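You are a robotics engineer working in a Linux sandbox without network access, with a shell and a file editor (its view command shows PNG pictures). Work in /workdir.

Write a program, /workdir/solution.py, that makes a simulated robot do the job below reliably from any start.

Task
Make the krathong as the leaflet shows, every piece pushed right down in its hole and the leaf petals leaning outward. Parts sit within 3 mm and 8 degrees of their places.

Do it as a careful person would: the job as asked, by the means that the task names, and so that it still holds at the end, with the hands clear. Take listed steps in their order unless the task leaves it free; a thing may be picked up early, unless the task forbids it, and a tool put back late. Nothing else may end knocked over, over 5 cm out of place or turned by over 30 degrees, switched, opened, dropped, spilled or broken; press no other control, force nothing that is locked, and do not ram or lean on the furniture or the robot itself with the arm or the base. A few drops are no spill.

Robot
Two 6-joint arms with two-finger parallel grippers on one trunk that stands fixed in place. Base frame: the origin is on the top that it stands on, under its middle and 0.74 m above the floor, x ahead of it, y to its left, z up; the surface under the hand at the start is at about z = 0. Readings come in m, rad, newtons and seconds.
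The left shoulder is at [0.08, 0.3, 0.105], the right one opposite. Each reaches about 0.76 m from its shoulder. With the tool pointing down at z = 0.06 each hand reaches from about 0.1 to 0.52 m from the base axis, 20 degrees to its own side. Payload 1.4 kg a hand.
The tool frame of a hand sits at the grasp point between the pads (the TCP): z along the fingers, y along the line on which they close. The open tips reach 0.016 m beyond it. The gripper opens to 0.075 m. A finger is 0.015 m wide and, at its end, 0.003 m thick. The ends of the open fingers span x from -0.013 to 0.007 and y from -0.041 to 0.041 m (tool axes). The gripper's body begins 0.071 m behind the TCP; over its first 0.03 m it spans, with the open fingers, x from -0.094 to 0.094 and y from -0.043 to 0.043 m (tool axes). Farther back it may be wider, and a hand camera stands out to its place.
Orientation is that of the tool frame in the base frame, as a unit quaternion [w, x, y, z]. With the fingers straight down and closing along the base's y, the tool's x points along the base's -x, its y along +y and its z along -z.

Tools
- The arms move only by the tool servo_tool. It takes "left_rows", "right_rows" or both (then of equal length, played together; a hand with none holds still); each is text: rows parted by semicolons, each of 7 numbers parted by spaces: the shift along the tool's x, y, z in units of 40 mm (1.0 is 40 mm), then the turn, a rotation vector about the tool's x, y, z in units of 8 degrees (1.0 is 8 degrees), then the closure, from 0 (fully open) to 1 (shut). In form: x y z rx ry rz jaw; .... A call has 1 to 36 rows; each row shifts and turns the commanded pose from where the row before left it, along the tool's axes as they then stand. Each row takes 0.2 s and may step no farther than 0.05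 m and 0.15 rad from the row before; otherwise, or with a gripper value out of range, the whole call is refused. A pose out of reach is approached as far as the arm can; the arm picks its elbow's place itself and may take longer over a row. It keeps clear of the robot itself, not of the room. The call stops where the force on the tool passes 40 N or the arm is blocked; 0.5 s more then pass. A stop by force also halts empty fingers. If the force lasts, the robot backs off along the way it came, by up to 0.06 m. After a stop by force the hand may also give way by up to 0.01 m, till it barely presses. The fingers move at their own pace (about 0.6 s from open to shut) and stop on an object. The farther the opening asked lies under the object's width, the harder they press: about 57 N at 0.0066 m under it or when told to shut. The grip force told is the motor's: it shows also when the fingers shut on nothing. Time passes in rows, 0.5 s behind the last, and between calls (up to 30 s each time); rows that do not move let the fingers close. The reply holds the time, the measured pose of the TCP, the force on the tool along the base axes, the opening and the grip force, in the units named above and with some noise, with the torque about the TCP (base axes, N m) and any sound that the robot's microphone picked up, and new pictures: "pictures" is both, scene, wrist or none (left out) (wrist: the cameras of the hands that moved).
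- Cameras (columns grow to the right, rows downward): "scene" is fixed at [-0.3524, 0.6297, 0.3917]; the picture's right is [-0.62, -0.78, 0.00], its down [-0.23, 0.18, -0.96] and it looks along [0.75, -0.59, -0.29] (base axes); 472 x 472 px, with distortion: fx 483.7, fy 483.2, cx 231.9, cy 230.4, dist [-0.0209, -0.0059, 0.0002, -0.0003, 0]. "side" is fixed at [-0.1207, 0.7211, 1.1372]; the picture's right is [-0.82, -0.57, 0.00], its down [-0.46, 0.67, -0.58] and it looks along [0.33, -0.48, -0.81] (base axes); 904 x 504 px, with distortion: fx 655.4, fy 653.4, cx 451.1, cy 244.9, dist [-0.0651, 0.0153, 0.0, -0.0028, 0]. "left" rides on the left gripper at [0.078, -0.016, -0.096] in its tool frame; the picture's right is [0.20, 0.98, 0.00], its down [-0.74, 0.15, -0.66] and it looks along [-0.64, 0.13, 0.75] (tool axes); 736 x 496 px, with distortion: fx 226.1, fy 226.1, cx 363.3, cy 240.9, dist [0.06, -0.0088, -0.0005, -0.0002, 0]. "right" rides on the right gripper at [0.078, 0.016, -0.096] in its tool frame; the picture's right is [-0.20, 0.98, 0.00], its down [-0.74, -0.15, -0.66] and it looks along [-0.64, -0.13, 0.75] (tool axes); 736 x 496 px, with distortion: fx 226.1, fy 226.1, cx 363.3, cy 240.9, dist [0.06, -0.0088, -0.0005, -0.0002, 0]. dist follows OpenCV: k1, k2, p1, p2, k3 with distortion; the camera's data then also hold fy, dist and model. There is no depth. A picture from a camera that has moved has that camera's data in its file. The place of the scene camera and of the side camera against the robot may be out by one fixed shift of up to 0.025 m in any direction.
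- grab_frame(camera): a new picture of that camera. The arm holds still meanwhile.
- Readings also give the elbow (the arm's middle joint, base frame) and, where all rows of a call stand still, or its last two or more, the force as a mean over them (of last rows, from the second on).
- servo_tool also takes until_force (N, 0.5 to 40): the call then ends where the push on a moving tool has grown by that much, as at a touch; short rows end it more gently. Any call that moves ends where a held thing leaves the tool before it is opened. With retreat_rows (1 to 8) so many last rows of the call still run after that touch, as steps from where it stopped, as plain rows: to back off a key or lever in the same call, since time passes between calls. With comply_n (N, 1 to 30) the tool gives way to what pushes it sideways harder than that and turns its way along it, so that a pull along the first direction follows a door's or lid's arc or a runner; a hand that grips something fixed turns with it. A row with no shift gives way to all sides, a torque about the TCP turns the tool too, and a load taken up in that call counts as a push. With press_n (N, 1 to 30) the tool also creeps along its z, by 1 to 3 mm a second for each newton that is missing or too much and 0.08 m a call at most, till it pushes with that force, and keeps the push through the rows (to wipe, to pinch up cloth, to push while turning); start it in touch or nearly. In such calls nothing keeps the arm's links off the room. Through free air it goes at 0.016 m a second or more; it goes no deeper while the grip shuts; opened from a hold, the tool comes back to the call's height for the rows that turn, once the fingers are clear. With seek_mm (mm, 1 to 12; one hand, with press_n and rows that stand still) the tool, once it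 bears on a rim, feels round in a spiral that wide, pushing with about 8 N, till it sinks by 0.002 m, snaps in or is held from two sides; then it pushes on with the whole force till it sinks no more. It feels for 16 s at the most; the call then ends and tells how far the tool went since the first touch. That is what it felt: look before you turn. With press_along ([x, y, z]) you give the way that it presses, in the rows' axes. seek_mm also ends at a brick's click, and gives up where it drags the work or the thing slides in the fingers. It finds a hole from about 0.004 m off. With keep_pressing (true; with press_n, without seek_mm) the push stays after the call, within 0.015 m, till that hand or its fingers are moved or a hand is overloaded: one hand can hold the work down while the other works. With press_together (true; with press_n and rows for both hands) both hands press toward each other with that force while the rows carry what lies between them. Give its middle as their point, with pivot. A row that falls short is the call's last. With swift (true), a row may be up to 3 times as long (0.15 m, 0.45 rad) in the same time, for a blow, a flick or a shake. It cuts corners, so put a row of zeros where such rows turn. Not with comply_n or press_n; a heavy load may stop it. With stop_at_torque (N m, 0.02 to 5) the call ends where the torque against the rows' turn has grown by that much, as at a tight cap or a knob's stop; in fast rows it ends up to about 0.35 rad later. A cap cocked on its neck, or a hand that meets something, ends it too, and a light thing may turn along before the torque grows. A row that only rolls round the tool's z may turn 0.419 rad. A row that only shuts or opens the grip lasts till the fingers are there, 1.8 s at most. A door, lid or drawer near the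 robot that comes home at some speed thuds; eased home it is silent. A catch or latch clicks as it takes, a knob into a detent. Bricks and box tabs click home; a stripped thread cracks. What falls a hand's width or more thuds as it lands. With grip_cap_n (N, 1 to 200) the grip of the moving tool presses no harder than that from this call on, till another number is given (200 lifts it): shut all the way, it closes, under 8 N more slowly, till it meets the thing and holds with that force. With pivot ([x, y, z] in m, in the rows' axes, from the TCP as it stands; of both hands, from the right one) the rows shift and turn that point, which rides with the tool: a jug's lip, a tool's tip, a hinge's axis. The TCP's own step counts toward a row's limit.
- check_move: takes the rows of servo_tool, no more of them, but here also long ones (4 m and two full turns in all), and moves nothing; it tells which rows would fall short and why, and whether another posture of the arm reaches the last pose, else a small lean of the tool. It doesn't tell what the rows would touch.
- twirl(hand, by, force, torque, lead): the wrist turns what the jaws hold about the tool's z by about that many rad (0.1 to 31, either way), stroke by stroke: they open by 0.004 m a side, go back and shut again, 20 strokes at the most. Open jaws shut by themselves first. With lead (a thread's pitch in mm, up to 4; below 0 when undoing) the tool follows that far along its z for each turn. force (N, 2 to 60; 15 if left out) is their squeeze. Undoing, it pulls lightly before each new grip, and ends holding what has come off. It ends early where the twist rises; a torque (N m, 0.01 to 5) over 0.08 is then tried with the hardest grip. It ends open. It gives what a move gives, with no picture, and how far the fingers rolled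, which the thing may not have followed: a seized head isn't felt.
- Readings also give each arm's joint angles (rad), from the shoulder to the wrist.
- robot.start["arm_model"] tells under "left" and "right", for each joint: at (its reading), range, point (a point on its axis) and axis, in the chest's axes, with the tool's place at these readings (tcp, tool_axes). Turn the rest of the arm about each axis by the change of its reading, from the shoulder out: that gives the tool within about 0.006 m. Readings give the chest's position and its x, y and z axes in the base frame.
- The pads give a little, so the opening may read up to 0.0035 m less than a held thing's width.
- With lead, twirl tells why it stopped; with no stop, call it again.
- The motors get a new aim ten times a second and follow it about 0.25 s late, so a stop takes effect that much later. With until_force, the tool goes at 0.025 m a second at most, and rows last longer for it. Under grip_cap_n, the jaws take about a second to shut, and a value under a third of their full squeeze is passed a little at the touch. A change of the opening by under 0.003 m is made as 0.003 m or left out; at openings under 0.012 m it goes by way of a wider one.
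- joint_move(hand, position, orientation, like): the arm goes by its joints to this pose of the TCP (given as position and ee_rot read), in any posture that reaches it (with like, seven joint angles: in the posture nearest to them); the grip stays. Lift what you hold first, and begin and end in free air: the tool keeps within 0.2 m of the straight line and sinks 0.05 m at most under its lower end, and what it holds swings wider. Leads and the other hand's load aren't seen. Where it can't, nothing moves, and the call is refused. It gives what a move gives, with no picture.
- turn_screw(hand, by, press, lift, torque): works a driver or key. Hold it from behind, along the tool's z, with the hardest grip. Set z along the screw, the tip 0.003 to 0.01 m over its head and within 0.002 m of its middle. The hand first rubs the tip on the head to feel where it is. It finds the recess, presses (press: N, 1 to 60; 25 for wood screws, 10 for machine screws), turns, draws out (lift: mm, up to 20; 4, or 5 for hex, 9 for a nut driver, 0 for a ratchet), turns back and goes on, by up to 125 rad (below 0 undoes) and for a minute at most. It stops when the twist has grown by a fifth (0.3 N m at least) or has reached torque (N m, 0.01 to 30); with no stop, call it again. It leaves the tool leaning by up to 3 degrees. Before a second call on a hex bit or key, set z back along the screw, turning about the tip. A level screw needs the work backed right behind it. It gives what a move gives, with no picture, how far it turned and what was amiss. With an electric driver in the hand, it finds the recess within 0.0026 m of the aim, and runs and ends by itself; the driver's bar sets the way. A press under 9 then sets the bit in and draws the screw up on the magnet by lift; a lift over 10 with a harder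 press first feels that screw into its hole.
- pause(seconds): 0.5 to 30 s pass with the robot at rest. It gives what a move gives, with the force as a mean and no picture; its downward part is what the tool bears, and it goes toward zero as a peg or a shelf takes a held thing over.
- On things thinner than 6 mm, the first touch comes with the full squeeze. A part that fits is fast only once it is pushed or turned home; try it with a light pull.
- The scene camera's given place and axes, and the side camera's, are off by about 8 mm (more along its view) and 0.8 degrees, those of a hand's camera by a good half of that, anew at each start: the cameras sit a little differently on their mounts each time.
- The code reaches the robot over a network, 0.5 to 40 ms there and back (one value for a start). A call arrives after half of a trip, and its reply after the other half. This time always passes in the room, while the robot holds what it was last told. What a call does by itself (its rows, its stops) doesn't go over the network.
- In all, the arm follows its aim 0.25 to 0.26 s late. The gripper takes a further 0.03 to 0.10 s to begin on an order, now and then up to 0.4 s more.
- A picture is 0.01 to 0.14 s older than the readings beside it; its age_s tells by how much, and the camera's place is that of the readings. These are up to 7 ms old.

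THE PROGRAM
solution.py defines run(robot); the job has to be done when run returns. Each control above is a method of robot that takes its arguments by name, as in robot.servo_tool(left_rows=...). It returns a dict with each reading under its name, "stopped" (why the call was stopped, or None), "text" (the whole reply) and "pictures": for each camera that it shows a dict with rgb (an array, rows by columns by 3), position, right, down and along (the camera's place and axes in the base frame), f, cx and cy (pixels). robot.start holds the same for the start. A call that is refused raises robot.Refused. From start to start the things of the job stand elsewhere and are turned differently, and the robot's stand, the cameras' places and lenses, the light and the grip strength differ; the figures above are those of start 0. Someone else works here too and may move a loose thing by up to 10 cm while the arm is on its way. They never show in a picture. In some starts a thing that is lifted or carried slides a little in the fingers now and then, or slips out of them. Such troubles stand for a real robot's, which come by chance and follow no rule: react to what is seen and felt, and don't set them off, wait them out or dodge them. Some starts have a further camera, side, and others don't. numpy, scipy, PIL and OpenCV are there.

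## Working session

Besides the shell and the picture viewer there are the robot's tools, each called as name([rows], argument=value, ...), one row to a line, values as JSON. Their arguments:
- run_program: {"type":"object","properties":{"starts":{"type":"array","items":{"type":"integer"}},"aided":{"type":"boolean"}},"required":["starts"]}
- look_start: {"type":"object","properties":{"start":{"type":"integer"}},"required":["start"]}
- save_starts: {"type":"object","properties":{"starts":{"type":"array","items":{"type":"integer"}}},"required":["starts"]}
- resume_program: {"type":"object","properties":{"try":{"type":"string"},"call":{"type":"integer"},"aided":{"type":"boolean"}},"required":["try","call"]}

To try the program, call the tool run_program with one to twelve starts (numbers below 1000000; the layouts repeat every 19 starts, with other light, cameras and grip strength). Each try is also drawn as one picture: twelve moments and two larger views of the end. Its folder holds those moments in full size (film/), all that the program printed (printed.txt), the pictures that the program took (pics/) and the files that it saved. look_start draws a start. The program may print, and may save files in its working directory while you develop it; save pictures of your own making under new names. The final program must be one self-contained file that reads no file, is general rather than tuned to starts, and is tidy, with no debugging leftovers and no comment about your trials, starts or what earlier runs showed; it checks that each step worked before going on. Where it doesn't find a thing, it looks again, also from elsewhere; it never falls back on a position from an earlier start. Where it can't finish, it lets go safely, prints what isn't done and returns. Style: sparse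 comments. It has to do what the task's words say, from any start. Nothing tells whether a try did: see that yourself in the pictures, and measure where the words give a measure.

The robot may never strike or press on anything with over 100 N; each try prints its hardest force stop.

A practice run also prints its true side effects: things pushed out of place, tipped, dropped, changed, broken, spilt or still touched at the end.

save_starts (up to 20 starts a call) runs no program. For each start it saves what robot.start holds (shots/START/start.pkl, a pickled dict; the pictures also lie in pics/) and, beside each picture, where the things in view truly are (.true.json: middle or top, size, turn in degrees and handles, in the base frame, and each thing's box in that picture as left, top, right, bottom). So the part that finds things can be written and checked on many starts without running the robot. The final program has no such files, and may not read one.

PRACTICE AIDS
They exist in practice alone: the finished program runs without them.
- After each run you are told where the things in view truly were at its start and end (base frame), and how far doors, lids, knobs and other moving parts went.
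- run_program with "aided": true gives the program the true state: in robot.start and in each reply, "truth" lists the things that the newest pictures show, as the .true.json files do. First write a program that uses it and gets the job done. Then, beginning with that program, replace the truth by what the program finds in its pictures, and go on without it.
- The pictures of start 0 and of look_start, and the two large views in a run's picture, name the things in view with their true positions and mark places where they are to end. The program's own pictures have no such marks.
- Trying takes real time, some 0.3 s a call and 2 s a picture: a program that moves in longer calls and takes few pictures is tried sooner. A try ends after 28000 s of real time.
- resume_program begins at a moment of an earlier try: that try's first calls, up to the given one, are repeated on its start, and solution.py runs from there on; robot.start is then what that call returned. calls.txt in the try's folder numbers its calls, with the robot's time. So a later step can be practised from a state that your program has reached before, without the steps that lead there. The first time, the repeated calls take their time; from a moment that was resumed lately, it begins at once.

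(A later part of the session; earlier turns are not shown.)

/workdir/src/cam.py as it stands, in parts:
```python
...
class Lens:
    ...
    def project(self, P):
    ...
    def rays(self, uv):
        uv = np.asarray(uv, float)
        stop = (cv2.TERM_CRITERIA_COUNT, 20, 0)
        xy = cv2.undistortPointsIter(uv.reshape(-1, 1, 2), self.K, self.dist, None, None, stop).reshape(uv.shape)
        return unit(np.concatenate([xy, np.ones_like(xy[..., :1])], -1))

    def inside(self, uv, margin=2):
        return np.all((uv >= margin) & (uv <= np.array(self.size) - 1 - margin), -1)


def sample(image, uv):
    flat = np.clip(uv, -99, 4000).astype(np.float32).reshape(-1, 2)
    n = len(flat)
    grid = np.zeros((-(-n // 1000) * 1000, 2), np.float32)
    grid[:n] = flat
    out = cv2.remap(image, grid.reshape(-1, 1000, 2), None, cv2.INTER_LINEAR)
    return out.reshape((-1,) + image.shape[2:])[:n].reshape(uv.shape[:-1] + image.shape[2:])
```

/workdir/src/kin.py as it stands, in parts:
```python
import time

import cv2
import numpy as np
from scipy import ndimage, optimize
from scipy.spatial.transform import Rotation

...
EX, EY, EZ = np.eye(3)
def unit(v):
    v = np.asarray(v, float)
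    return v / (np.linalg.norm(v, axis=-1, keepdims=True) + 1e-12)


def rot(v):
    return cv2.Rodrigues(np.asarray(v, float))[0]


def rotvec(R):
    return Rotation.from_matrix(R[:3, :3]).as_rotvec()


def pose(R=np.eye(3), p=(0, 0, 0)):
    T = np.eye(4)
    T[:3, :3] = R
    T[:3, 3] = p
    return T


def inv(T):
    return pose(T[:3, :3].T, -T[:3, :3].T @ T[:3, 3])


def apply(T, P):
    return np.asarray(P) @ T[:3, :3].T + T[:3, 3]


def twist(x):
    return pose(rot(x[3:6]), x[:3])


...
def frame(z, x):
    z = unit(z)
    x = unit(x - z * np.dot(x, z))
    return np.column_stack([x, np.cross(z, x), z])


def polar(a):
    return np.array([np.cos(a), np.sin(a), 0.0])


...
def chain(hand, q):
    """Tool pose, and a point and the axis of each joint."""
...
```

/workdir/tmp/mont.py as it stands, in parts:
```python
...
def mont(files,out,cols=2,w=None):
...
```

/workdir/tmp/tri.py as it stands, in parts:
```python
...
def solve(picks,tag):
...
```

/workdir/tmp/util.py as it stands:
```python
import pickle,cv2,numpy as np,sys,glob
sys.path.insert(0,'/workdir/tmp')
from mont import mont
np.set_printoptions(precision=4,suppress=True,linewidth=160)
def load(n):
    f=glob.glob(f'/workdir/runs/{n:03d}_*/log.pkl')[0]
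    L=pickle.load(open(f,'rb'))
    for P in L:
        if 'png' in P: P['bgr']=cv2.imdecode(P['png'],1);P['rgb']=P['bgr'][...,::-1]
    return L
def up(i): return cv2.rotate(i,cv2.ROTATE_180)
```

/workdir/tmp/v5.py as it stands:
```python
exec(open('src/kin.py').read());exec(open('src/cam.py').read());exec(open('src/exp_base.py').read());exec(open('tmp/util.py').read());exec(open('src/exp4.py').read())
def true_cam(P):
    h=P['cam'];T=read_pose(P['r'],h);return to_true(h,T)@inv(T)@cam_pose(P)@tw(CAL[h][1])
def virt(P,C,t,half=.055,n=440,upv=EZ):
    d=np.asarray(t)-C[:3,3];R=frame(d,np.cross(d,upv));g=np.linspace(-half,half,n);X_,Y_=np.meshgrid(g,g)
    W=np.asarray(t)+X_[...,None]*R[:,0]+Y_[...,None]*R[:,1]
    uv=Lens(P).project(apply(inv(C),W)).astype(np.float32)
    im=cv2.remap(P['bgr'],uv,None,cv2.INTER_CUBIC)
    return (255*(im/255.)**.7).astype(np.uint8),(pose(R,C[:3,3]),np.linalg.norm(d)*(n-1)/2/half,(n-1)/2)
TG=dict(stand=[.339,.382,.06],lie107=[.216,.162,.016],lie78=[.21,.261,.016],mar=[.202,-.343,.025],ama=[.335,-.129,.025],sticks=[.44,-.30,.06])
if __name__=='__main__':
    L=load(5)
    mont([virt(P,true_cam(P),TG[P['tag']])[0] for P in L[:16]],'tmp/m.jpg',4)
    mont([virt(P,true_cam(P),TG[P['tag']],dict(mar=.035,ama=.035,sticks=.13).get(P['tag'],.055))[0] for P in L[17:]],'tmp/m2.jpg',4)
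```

```bash
cd /workdir
cat > src/fit.py <<'E'


# ---------------------------------------------------------------- shapes and fitting them to pictures

class Solid:
    """A convex body."""

    def __init__(self, points, colour=None):
        points = np.asarray(points, float)
        hull = ConvexHull(points)
        self.colour, self.points = colour, points[hull.vertices]
        eq = hull.equations
        self.planes = eq[np.unique(np.round(eq, 5), axis=0, return_index=True)[1]]
        self.centre = (points.min(0) + points.max(0)) / 2
        self.radius = np.linalg.norm(points - self.centre, axis=1).max()
        self.edges = [(*points[np.delete(hull.simplices[i], k)], eq[i, :3], eq[j, :3])
                      for i, near in enumerate(hull.neighbors) for k, j in enumerate(near)
                      if i < j and eq[i, :3] @ eq[j, :3] < 0.9995]

    def distance(self, P):
        return (P @ self.planes[:, :3].T + self.planes[:, 3]).max(-1)

    def crossed(self, eye, P, grow=0.0):
        """Whether the solid lies on the way from the eye to each point."""
        hit = np.zeros(len(P), bool)
        d = P - eye
        t = np.clip(d @ (self.centre - eye) / (d * d).sum(1), 0, 1)
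        near = np.linalg.norm(eye + t[:, None] * d - self.centre, axis=1) < self.radius + grow
        if near.any():
            a = self.planes[:, :3] @ eye + self.planes[:, 3] - grow
            b = d[near] @ self.planes[:, :3].T
            t = -a / np.where(np.abs(b) < 1e-12, 1e-12, b)
            hit[near] = np.where(b < 0, t, 0).max(1).clip(0) < np.where(b >= 0, t, 1).min(1).clip(None, 1)
        return hit


def box(low, high, colour=None):
    return Solid(list(itertools.product(*zip(low, high))), colour)


def lathe(profile, colour=None, n=16, at=(0, 0, 0)):
    return Solid([r * polar(2 * np.pi * k / n) + z * EZ + at for r, z in profile for k in range(n)], colour)


def along(a, b, step):
    n = max(1, int(round(np.linalg.norm(b - a) / step)))
    return a + (b - a) * ((np.arange(n) + 0.5) / n)[:, None]


class Shape:
    """Coloured solids, and marks: polygons on their faces, counter-clockwise about the face's normal."""

    def __init__(self, solids, marks=(), step=0.0025):
        self.solids, self.marks = solids, marks
        rows, colours, owner = [], [], []
        for solid in solids:
            for a, b, n1, n2 in solid.edges if solid.colour else ():
                for p in along(a, b, step):
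                    rows.append([p, unit(b - a), n1, n2, n1 + n2])
                    colours.append(solid.colour)
                    owner.append(-1)
        for k, (corners, normal, colour) in enumerate(marks):
            for a, b in zip(corners, np.roll(corners, -1, 0)):
                for p in along(a, b, step):
                    rows.append([p, unit(b - a), normal, -normal, np.cross(b - a, normal)])
                    colours.append(colour)
                    owner.append(k)
        self.rows, self.colours, self.owner = np.array(rows).reshape(-1, 5, 3), np.array(colours), np.array(owner)

    def crossed(self, eye, P, grow=0.0):
        hit = np.zeros(len(P), bool)
        for solid in self.solids:
            hit |= solid.crossed(eye, P, grow)
        return hit

    def outline(self, eye, skip=()):
        """Points of the contour seen from the eye, its outward directions, their colours and marks."""
        P, tangent, n1, n2, out = self.rows.transpose(1, 0, 2)
        ray = unit(eye - P)
        f1, f2 = (ray * n1).sum(1), (ray * n2).sum(1)
        k = np.flatnonzero(np.where(self.owner < 0, f1 * f2 < 0, (f1 > 0.3) & ~np.isin(self.owner, skip)))
        side = unit(np.cross(tangent[k], ray[k]))
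        side *= np.sign((side * out[k]).sum(1))[:, None]
        is_mark = self.owner[k] >= 0
        free = ~self.crossed(eye, P[k] + np.where(is_mark[:, None], 0.002 * ray[k], 0.0003 * side))
        for solid in self.solids:
            same = self.colours[k] == solid.colour
            if same.any():
                free[same] &= ~solid.crossed(eye, (P[k] + 0.0008 * side - 0.1 * ray[k])[same])
        k = k[free]
        return P[k], tangent[k], side[free], self.colours[k], self.owner[k]


class Node:
    """A pose under estimation, with what is known of it beforehand. Without a spread it is fixed."""

    def __init__(self, T, spread=None, parent=None, axes=np.eye(3)):
        self.T, self.prior, self.parent, self.info = T, T, parent, None
        if spread is not None:
            sigma = np.concatenate([np.broadcast_to(s, 3) for s in spread])
            A = np.kron(np.eye(2), axes.T @ T[:3, :3])
            self.info = A.T @ np.diag(sigma ** -2.0) @ A

    def line(self):
        return [self] + (self.parent.line() if self.parent else [])

    def world(self):
        return self.parent.world() @ self.T if self.parent else self.T

    def offset(self):
        D = inv(self.prior) @ self.T
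        return np.concatenate([D[:3, 3], rotvec(D)])


# Mixes of red, green and blue that are higher inside a thing of this colour than around it,
# and the least step across its edge as a part of the brightness.
CUES = {'dark': ((-0.5, -0.5, 0), 0.10), 'light': ((0.5, 0.6, -0.4), 0.08), 'green': ((-1, 1.2, -0.2), 0.06),
        'white': ((-0.3, 0, 1), 0.08), 'orange': ((0.35, 0, -1), 0.08), 'purple': ((0.2, -1, 0.6), 0.08),
        'yellow': ((0.35, 0.35, -1), 0.08), 'red': ((0.75, -1, 0.2), 0.05), 'tan': ((0.3, -0.4, -0.5), 0.06)}


class View:
    def __init__(self, rgb, lens, node, mount, blockers=()):
        self.rgb, self.lens, self.node, self.mount, self.blockers = rgb, lens, node, mount, list(blockers)

    def camera(self):
        return self.node.world() @ self.mount

    def eye(self):
        return self.camera()[:3, 3]

    def pixel(self, P):
        return self.lens.project(apply(inv(self.camera()), P))

    def ray(self, uv):
        return self.lens.rays(uv) @ self.camera()[:3, :3].T

    def sees(self, P, others=(), grow=0.001):
        C = self.camera()
        local = apply(inv(C), P)
        seen = (local[:, 2] > 0.02) & self.lens.inside(self.lens.project(local))
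        for shape, node in itertools.chain(self.blockers, others):
            if seen.any():
                back = inv(node.world())
                seen[seen] = ~shape.crossed(apply(back, C[:3, 3]), apply(back, P[seen]), grow)
        return seen


def find_edges(rgb, uv, normal, colours, reach):
    """The shift along each normal to the likeliest edge, and a weight for it."""
    s = np.arange(-reach - 2.5, reach + 2.75, 0.5)
    line = uv[:, None] + s[:, None] * normal[:, None]
    side = 0.6 * normal[:, None, ::-1] * [1, -1]
    profile = (sample(rgb, line + side) + sample(rgb, line - side)) / 2
    mix = np.array([CUES[c][0] for c in colours])
    least = np.array([CUES[c][1] for c in colours])
    level = ndimage.maximum_filter1d(profile[..., :2].mean(-1), 9, axis=1) + 12
    fall = -7 * ndimage.gaussian_filter1d(np.einsum('nsc,nc->ns', profile, mix), 1.3, axis=1, order=1)
    strength = fall / level / least[:, None]
    peak = (fall >= np.roll(fall, 1, 1)) & (fall >= np.roll(fall, -1, 1)) & (np.abs(s) <= reach + 0.5)
    k = np.argmax(np.where(peak, np.sqrt(strength.clip(0)) * np.exp(-0.5 * (s / reach) ** 2), 0), 1).clip(1, len(s) - 2)
    i = np.arange(len(uv))
    a, b, c = fall[i, k - 1], fall[i, k], fall[i, k + 1]
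    shift = s[k] + 0.25 * (a - c) / np.minimum(a - 2 * b + c, -1e-6)
    return shift.clip(-reach - 1, reach + 1), np.where(peak[i, k], (strength[i, k] - 0.8).clip(0, 1), 0)


class Target:
    """A shape at a node, to be fitted; marks in skip are covered."""

    def __init__(self, shape, node, others=(), skip=(), trust=1.0):
        self.shape, self.node, self.others, self.skip, self.trust = shape, node, others, skip, trust
        self.found = []

    def match(self, view, reach):
        T = self.node.world()
        P, tangent, side, colours, marks = self.shape.outline(apply(inv(T), view.eye()), self.skip)
        k = view.sees(apply(T, P), self.others)
        if not k.any():
            return None
        P, tangent, side, colours, marks = P[k], tangent[k], side[k], colours[k], marks[k]
        uv = view.pixel(apply(T, P))
        normal = unit(view.pixel(apply(T, P + 1e-4 * tangent)) - uv)[:, ::-1] * [1, -1]
        normal *= np.sign(((view.pixel(apply(T, P + 1e-4 * side)) - uv) * normal).sum(1))[:, None]
        shift, weight = find_edges(view.rgb, uv, normal, colours, reach)
        return SimpleNamespace(view=view, P=P, normal=normal, goal=(uv * normal).sum(1) + shift, weight=weight,
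                               miss=shift, colours=colours, marks=marks)

    def agreement(self, colour=None, view=None, within=1.2):
        """The part of the contour that lies on an edge, and how many of its points were in sight."""
        hits = [(m.weight * (np.abs(m.miss) < within))[slice(None) if colour is None else m.colours == colour]
                for m in self.found if view in (None, m.view)]
        hits = np.concatenate(hits + [[]])
        return hits.sum() / max(len(hits), 1), len(hits)


def fit(views, targets, reaches=(8, 5, 3, 2, 2)):
    """Moves the free nodes till the targets' contours lie on the pictures' edges."""
    nodes = list({id(n): n for thing in list(views) + list(targets) for n in thing.node.line() if n.info is not None}.values())
    slot = {id(n): slice(6 * k, 6 * k + 6) for k, n in enumerate(nodes)}
    for reach in reaches:
        for target in targets:
            target.found = [m for m in (target.match(view, reach) for view in views) if m]
        for scale in (0.8, 0.45, 0.3):
            H, g = np.zeros((6 * len(nodes),) * 2), np.zeros(6 * len(nodes))
            for target in targets:
                for m in target.found:
                    W = apply(target.node.world(), m.P)
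                    at = (m.view.pixel(W + 1e-5 * np.eye(4, 3)[:, None]) * m.normal).sum(-1)
                    slope, m.miss = (at[:3] - at[3]).T / 1e-5, m.goal - at[3]
                    J = np.zeros((len(W), len(g)))
                    for sign, line in ((1, target.node.line()), (-1, m.view.node.line())):
                        for n in line:
                            if id(n) in slot:
                                T = n.world()
                                local = slope @ T[:3, :3]
                                J[:, slot[id(n)]] += sign * np.hstack([local, np.cross(apply(inv(T), W), local)])
                    w = target.trust * m.weight / (1 + (m.miss / (scale * reach)) ** 2) ** 2 / (0.3 * reach) ** 2
                    H += J.T @ (J * w[:, None])
                    g += J.T @ (w * m.miss)
            for n in nodes:
                H[slot[id(n)], slot[id(n)]] += n.info
                g[slot[id(n)]] -= n.info @ n.offset()
            step = np.linalg.solve(H, g)
            for n in nodes:
                n.T = n.T @ twist(step[slot[id(n)]])
    cover = np.linalg.inv(H)
    for n in nodes:
        n.cover = cover[slot[id(n)], slot[id(n)]]
E
python3 - <<'E'
s=open('/workdir/src/kin.py').read()
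s=s.replace("import time\n\nimport cv2\nimport numpy as np\nfrom scipy import ndimage, optimize\n","import itertools\nfrom types import SimpleNamespace\n\nimport cv2\nimport numpy as np\nfrom scipy import ndimage, optimize\nfrom scipy.spatial import ConvexHull, cKDTree\n")
open('/workdir/src/kin.py','w').write(s)
E
cat >> tmp/util.py <<'E'
def overlay(view,targets,t,half=.055,n=440,gamma=.7):
    C=view.camera();d=np.asarray(t)-C[:3,3];R=frame(d,np.cross(d,EZ+[1e-3,0,0]));g=np.linspace(-half,half,n);X_,Y_=np.meshgrid(g,g)
    W=np.asarray(t)+X_[...,None]*R[:,0]+Y_[...,None]*R[:,1]
    im=cv2.remap(np.ascontiguousarray(view.rgb[...,::-1]).astype(np.float32),view.pixel(W).astype(np.float32),None,cv2.INTER_CUBIC)
    im=(255*(im.clip(0,255)/255.)**gamma).astype(np.uint8);ff=np.linalg.norm(d)*(n-1)/2/half
    for tg in targets:
        m=tg.match(view,2)
        if m is None: continue
        p=(apply(tg.node.world(),m.P)-C[:3,3])@R;uv=p[:,:2]/p[:,2:]*ff+(n-1)/2
        for u,w,e in zip(uv,m.weight,m.miss):
            if np.abs(u).max()<3000: cv2.circle(im,(int(round(u[0]*16)),int(round(u[1]*16))),20,(255,255,0) if w>.3 and abs(e)<1 else (0,0,255),-1,cv2.LINE_AA,4)
    return im
E
cat > tmp/petfit.py <<'E'
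__name__='x'
exec(open('tmp/v5.py').read());exec(open('src/fit.py').read())
L=load(5)
# tab half width, half thick, length; bottom half width, y in, y out; shoulder half width, z, yin, yout; apex hw, z, yin, yout; bud y z r
p0=np.array([9.4,1.8,16, 22.4,-2,2, 23.4,27,1.5,5.5, 1.2,62.5,15,17.5, 18,66,3.7])
def petal(p):
    p=p*1e-3;tw_,tt,tl,bw,b0,b1,sw,sz,s0,s1,aw,az,a0,a1,by,bz,br=p
    blade=[[s*w,y,z] for s in(-1,1) for w,y,z in((bw,b0,0),(bw,b1,0),(sw,s0,sz),(sw,s1,sz),(aw,a0,az),(aw,a1,az))]
    return Shape([box((-tw_,-tt,-tl),(tw_,tt,.001),'green'),Solid(blade,'green'),lathe([(.55*br,-br*.9),(br,-.2*br),(br*.8,.45*br),(.1*br,1.15*br)],'white',8,(0,by,bz))])
Rl=frame(unit([-.07,1,0])*np.sin(np.radians(107))+EZ*np.cos(np.radians(107)),[1,.07,0]);Rl=Rl if Rl[2,1]>0 else Rl@rot(np.pi*EZ)
R2=frame(unit([0,-1,0])*np.sin(np.radians(78))+EZ*np.cos(np.radians(78)),[1,0,0]);R2=R2 if R2[2,1]<0 else R2@rot(np.pi*EZ)
T0=dict(stand=pose(rot(np.radians(-87)*EZ),[.332,.381,.028]),lie107=pose(Rl,[.219,.137,.017]),lie78=pose(R2,[.21,.288,.016]))
G={}
for tag in T0:
    vs=[View(P['rgb'].astype(np.float32),Lens(P),Node(true_cam(P),(.002,.005)),np.eye(4)) for P in L if P['tag']==tag]
    G[tag]=(vs,Node(T0[tag],(.01,.2)))
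bar=(Shape([box((-.1,-.011,-.018),(.1,.011,-.0005))]),Node(T0['stand']))
p=p0.copy()
def run_all(p,reaches):
    sh=petal(p);out={}
    for tag,(vs,n) in G.items():
        t=Target(sh,n,[bar] if tag=='stand' else []);fit(vs,[t],reaches);out[tag]=t
    return out
ts=run_all(p,(16,12,8,5,3,2))
def cost(p):
    sh=petal(p);c=0
    for tag,(vs,n) in G.items():
        t=Target(sh,n,[bar] if tag=='stand' else [])
        ms=[t.match(v,3) for v in vs];e=np.concatenate([m.miss for m in ms if m]);w=np.concatenate([m.weight for m in ms if m])
        c+=(w*e*e/(1+e*e)).sum()/w.sum()*len(vs)
    return c
for it in range(7):
    for k in range(len(p)):
        d=np.eye(len(p))[k]*.4;a,b,c=cost(p-d),cost(p),cost(p+d)
        p+=d*np.clip(.5*(a-c)/max(a-2*b+c,1e-3),-1,1)
    ts=run_all(p,(3,2));print(round(cost(p),3),p.round(1))
for tag,t in ts.items(): print(tag,t.agreement(),t.node.T[:3,3],np.degrees(np.arccos(t.node.T[2,2])))
mont([overlay(v,[ts[tag]],TG[tag]) for tag in G for v in G[tag][0][:7:2]],'tmp/m.jpg',4)
out=[]
for tag,i in(('lie107',2),('lie107',6),('lie78',3),('stand',1)):
    v=G[tag][0][i];X_,Z_=np.meshgrid(np.arange(-.03,.03,.000125),np.arange(.075,-.02,-.000125));Y_=np.maximum(Z_,0)*.25+(.002 if tag=='lie107' else -.003)
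    im=(255*(sample(v.rgb,v.pixel(apply(G[tag][1].T,np.stack([X_,Y_,Z_],-1))))/255)**.7)[...,::-1].astype(np.uint8).copy()
    for x in range(-20,30,10):
        for z in range(-10,80,10): cv2.drawMarker(im,((x+30)*8,(75-z)*8),(255,255,255),0,5)
    out.append(im)
mont(out,'tmp/m2.jpg',4)
E
time python3 tmp/petfit.py
```

```text
3.414 [ 9.6  1.6 16.1 22.6 -2.   2.2 23.1 27.1  1.3  5.4  1.6 62.8 15.4 17.7 18.1 65.8  3.6]
2.685 [ 9.7  1.6 16.1 22.7 -1.9  2.3 22.9 27.1  1.1  5.3  1.9 62.8 15.5 17.6 18.2 65.8  3.5]
2.364 [ 9.7  1.6 16.1 22.7 -1.9  2.4 22.9 27.   1.   5.3  2.  62.8 15.6 17.7 18.5 65.8  3.5]
2.244 [ 9.8  1.6 16.1 22.8 -2.   2.4 22.8 27.   0.9  5.2  2.1 62.8 15.7 17.7 18.6 65.8  3.6]
2.217 [ 9.8  1.6 16.2 22.8 -2.   2.4 22.8 26.9  0.9  5.2  2.1 62.9 15.8 17.8 18.6 65.8  3.6]
2.188 [ 9.8  1.6 16.2 22.8 -2.   2.4 22.8 26.9  0.8  5.2  2.2 62.9 15.9 17.8 18.6 65.8  3.6]
2.186 [ 9.8  1.6 16.2 22.9 -2.   2.4 22.8 26.9  0.8  5.2  2.2 62.9 15.9 17.8 18.7 65.9  3.6]
stand (np.float64(0.9291820782066287), 497) [0.3276 0.3826 0.0334] 0.8359012097090734
lie107 (np.float64(0.9449481883021463), 589) [0.2182 0.1363 0.0184] 106.67803646711413
lie78 (np.float64(0.9579251516946167), 366) [0.2056 0.2882 0.0182] 77.59010311870202
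real	0m14.198s
user	0m13.583s
sys	0m0.495s
```

View /workdir/tmp/m.jpg

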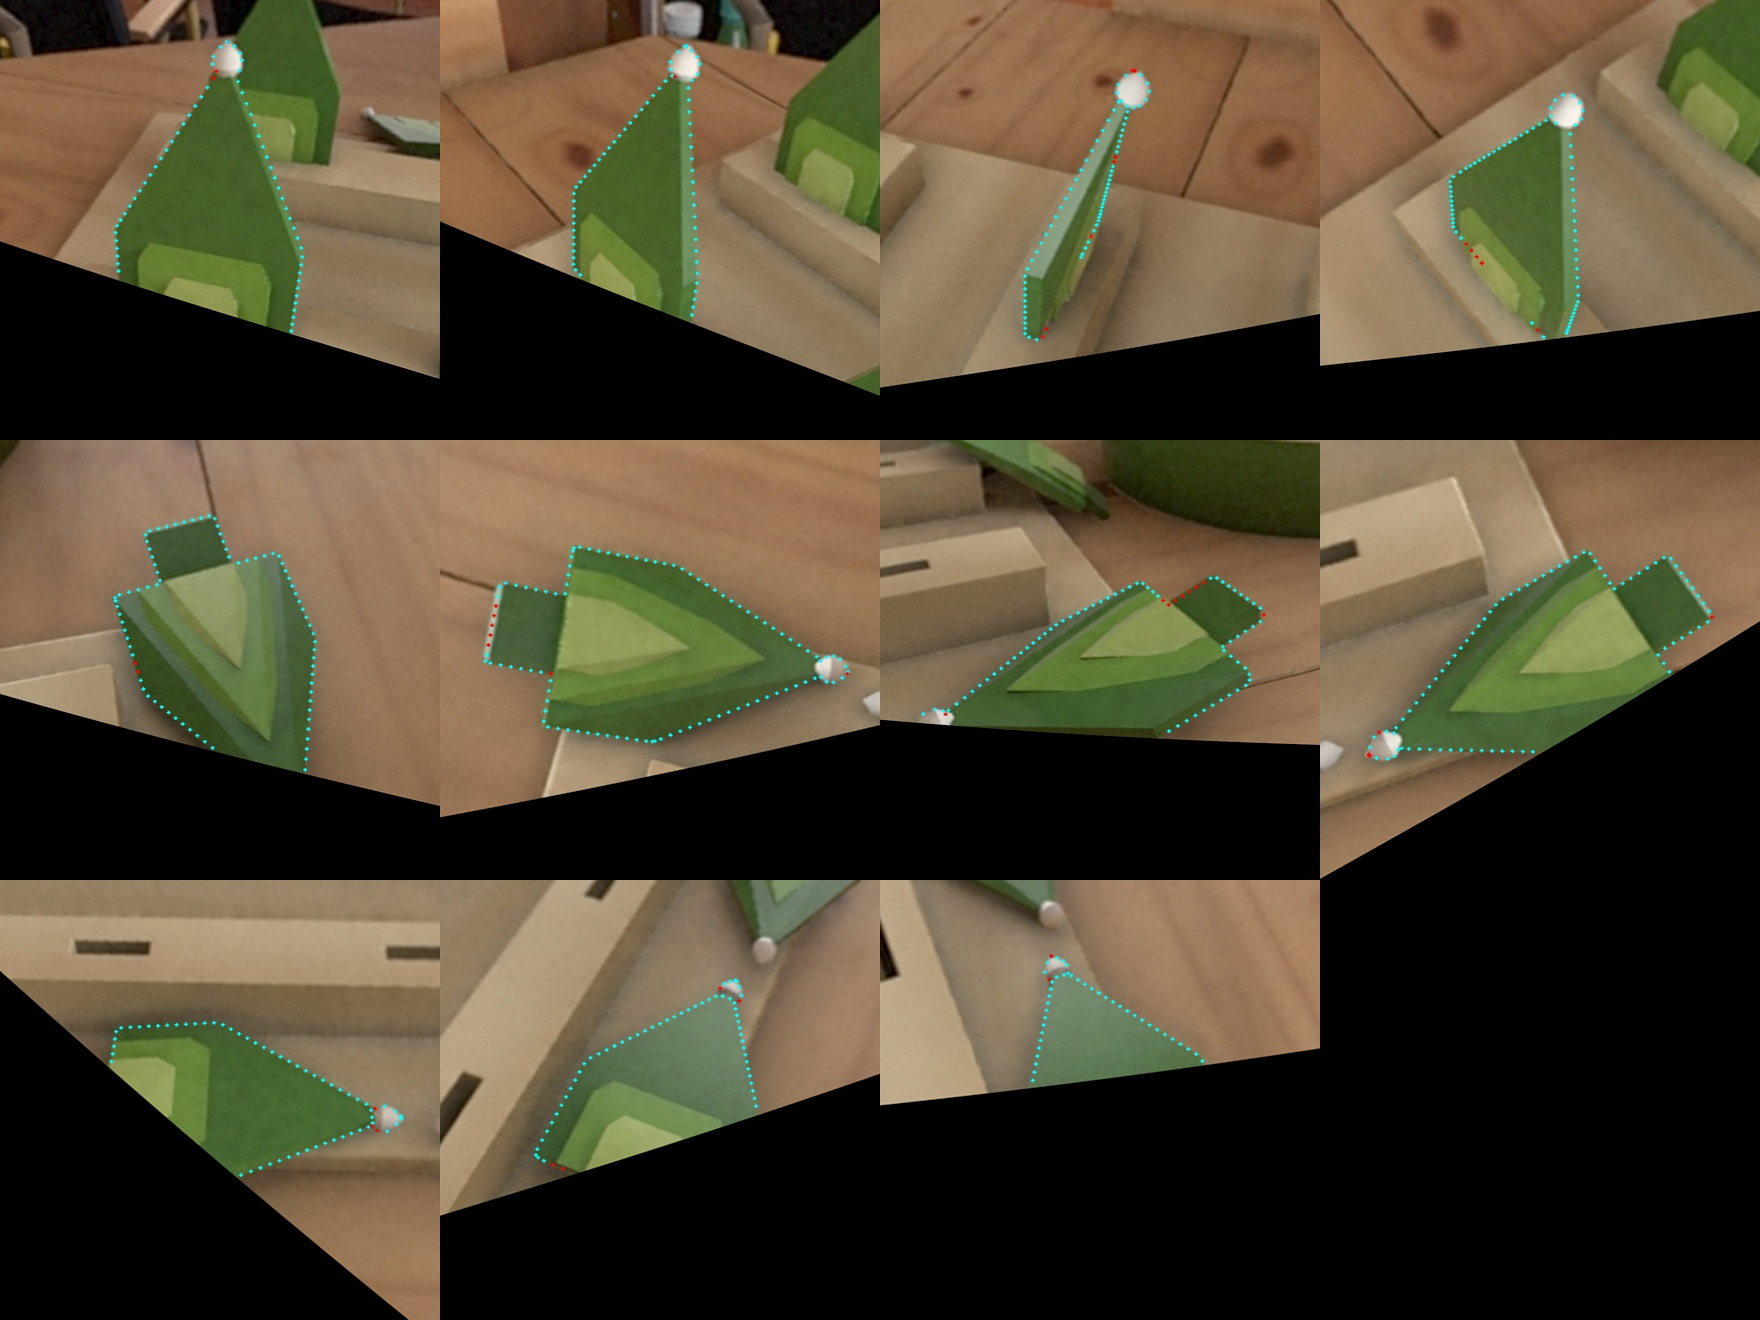

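View /workdir/tmp/m2.jpg

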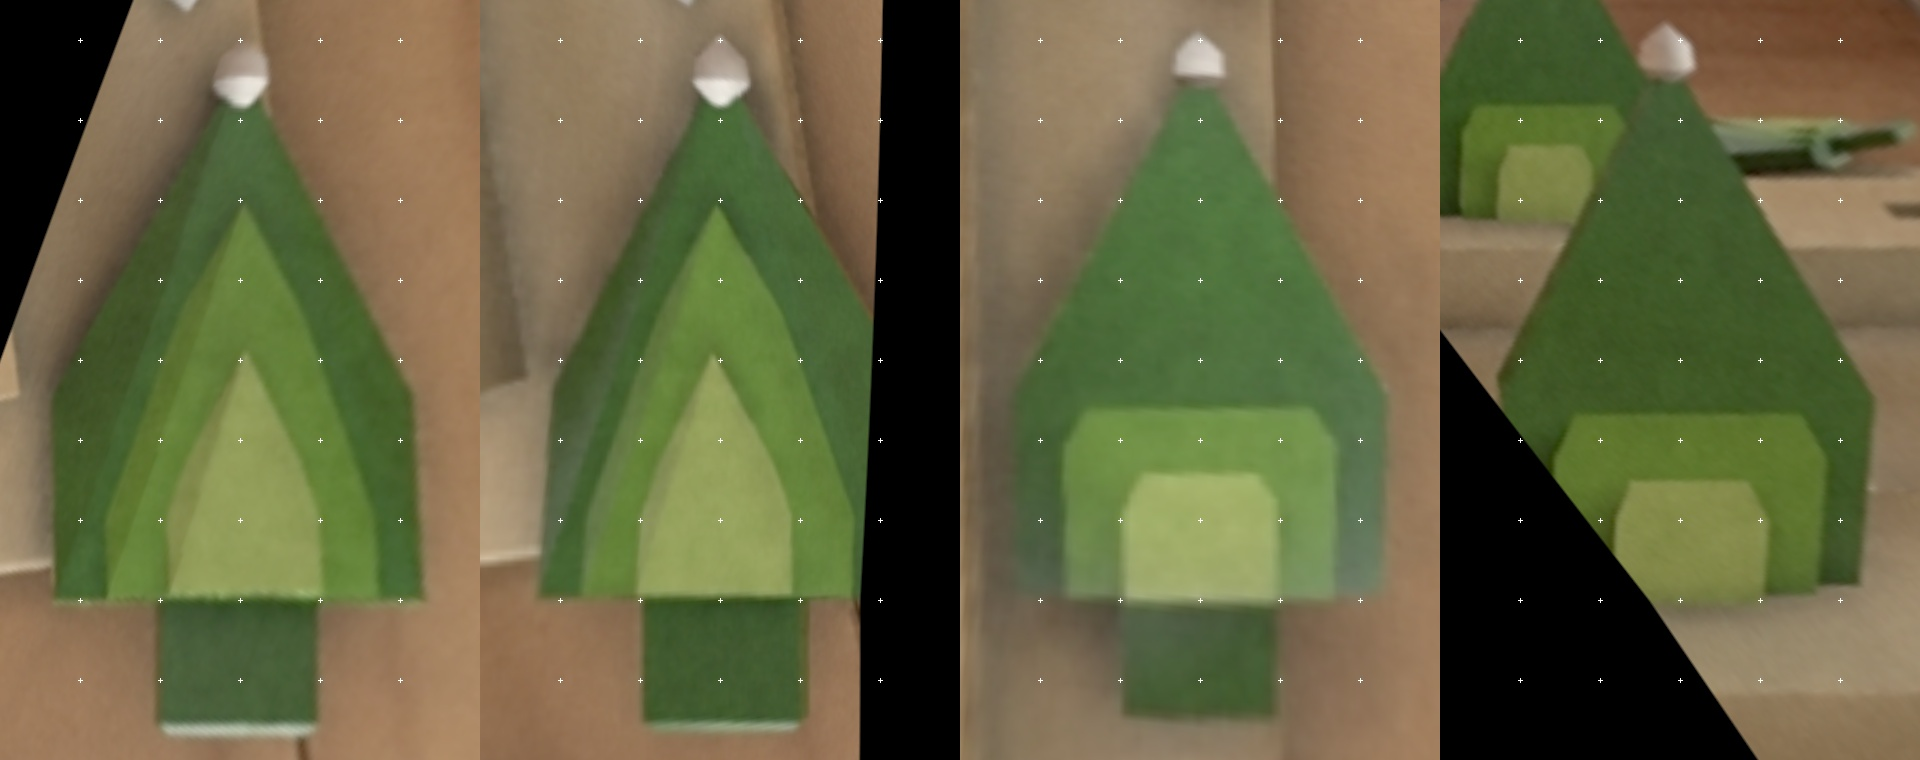

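```bash
cd /workdir; ls; wc -l src/* tmp/*.py
```

```text
pics
runs
shots
solution.py
src
start0
tmp
   39 src/cam.py
   31 src/exp2.py
   54 src/exp3.py
   43 src/exp4.py
   56 src/exp_base.py
  229 src/fit.py
  140 src/kin.py
   24 tmp/kin.py
   14 tmp/lay.py
   12 tmp/mont.py
   46 tmp/petfit.py
   57 tmp/t_base.py
   44 tmp/t_cal.py
   55 tmp/t_cal2.py
   11 tmp/t_kin.py
   33 tmp/tri.py
   22 tmp/tri2.py
   23 tmp/util.py
   14 tmp/v5.py
  947 total
```

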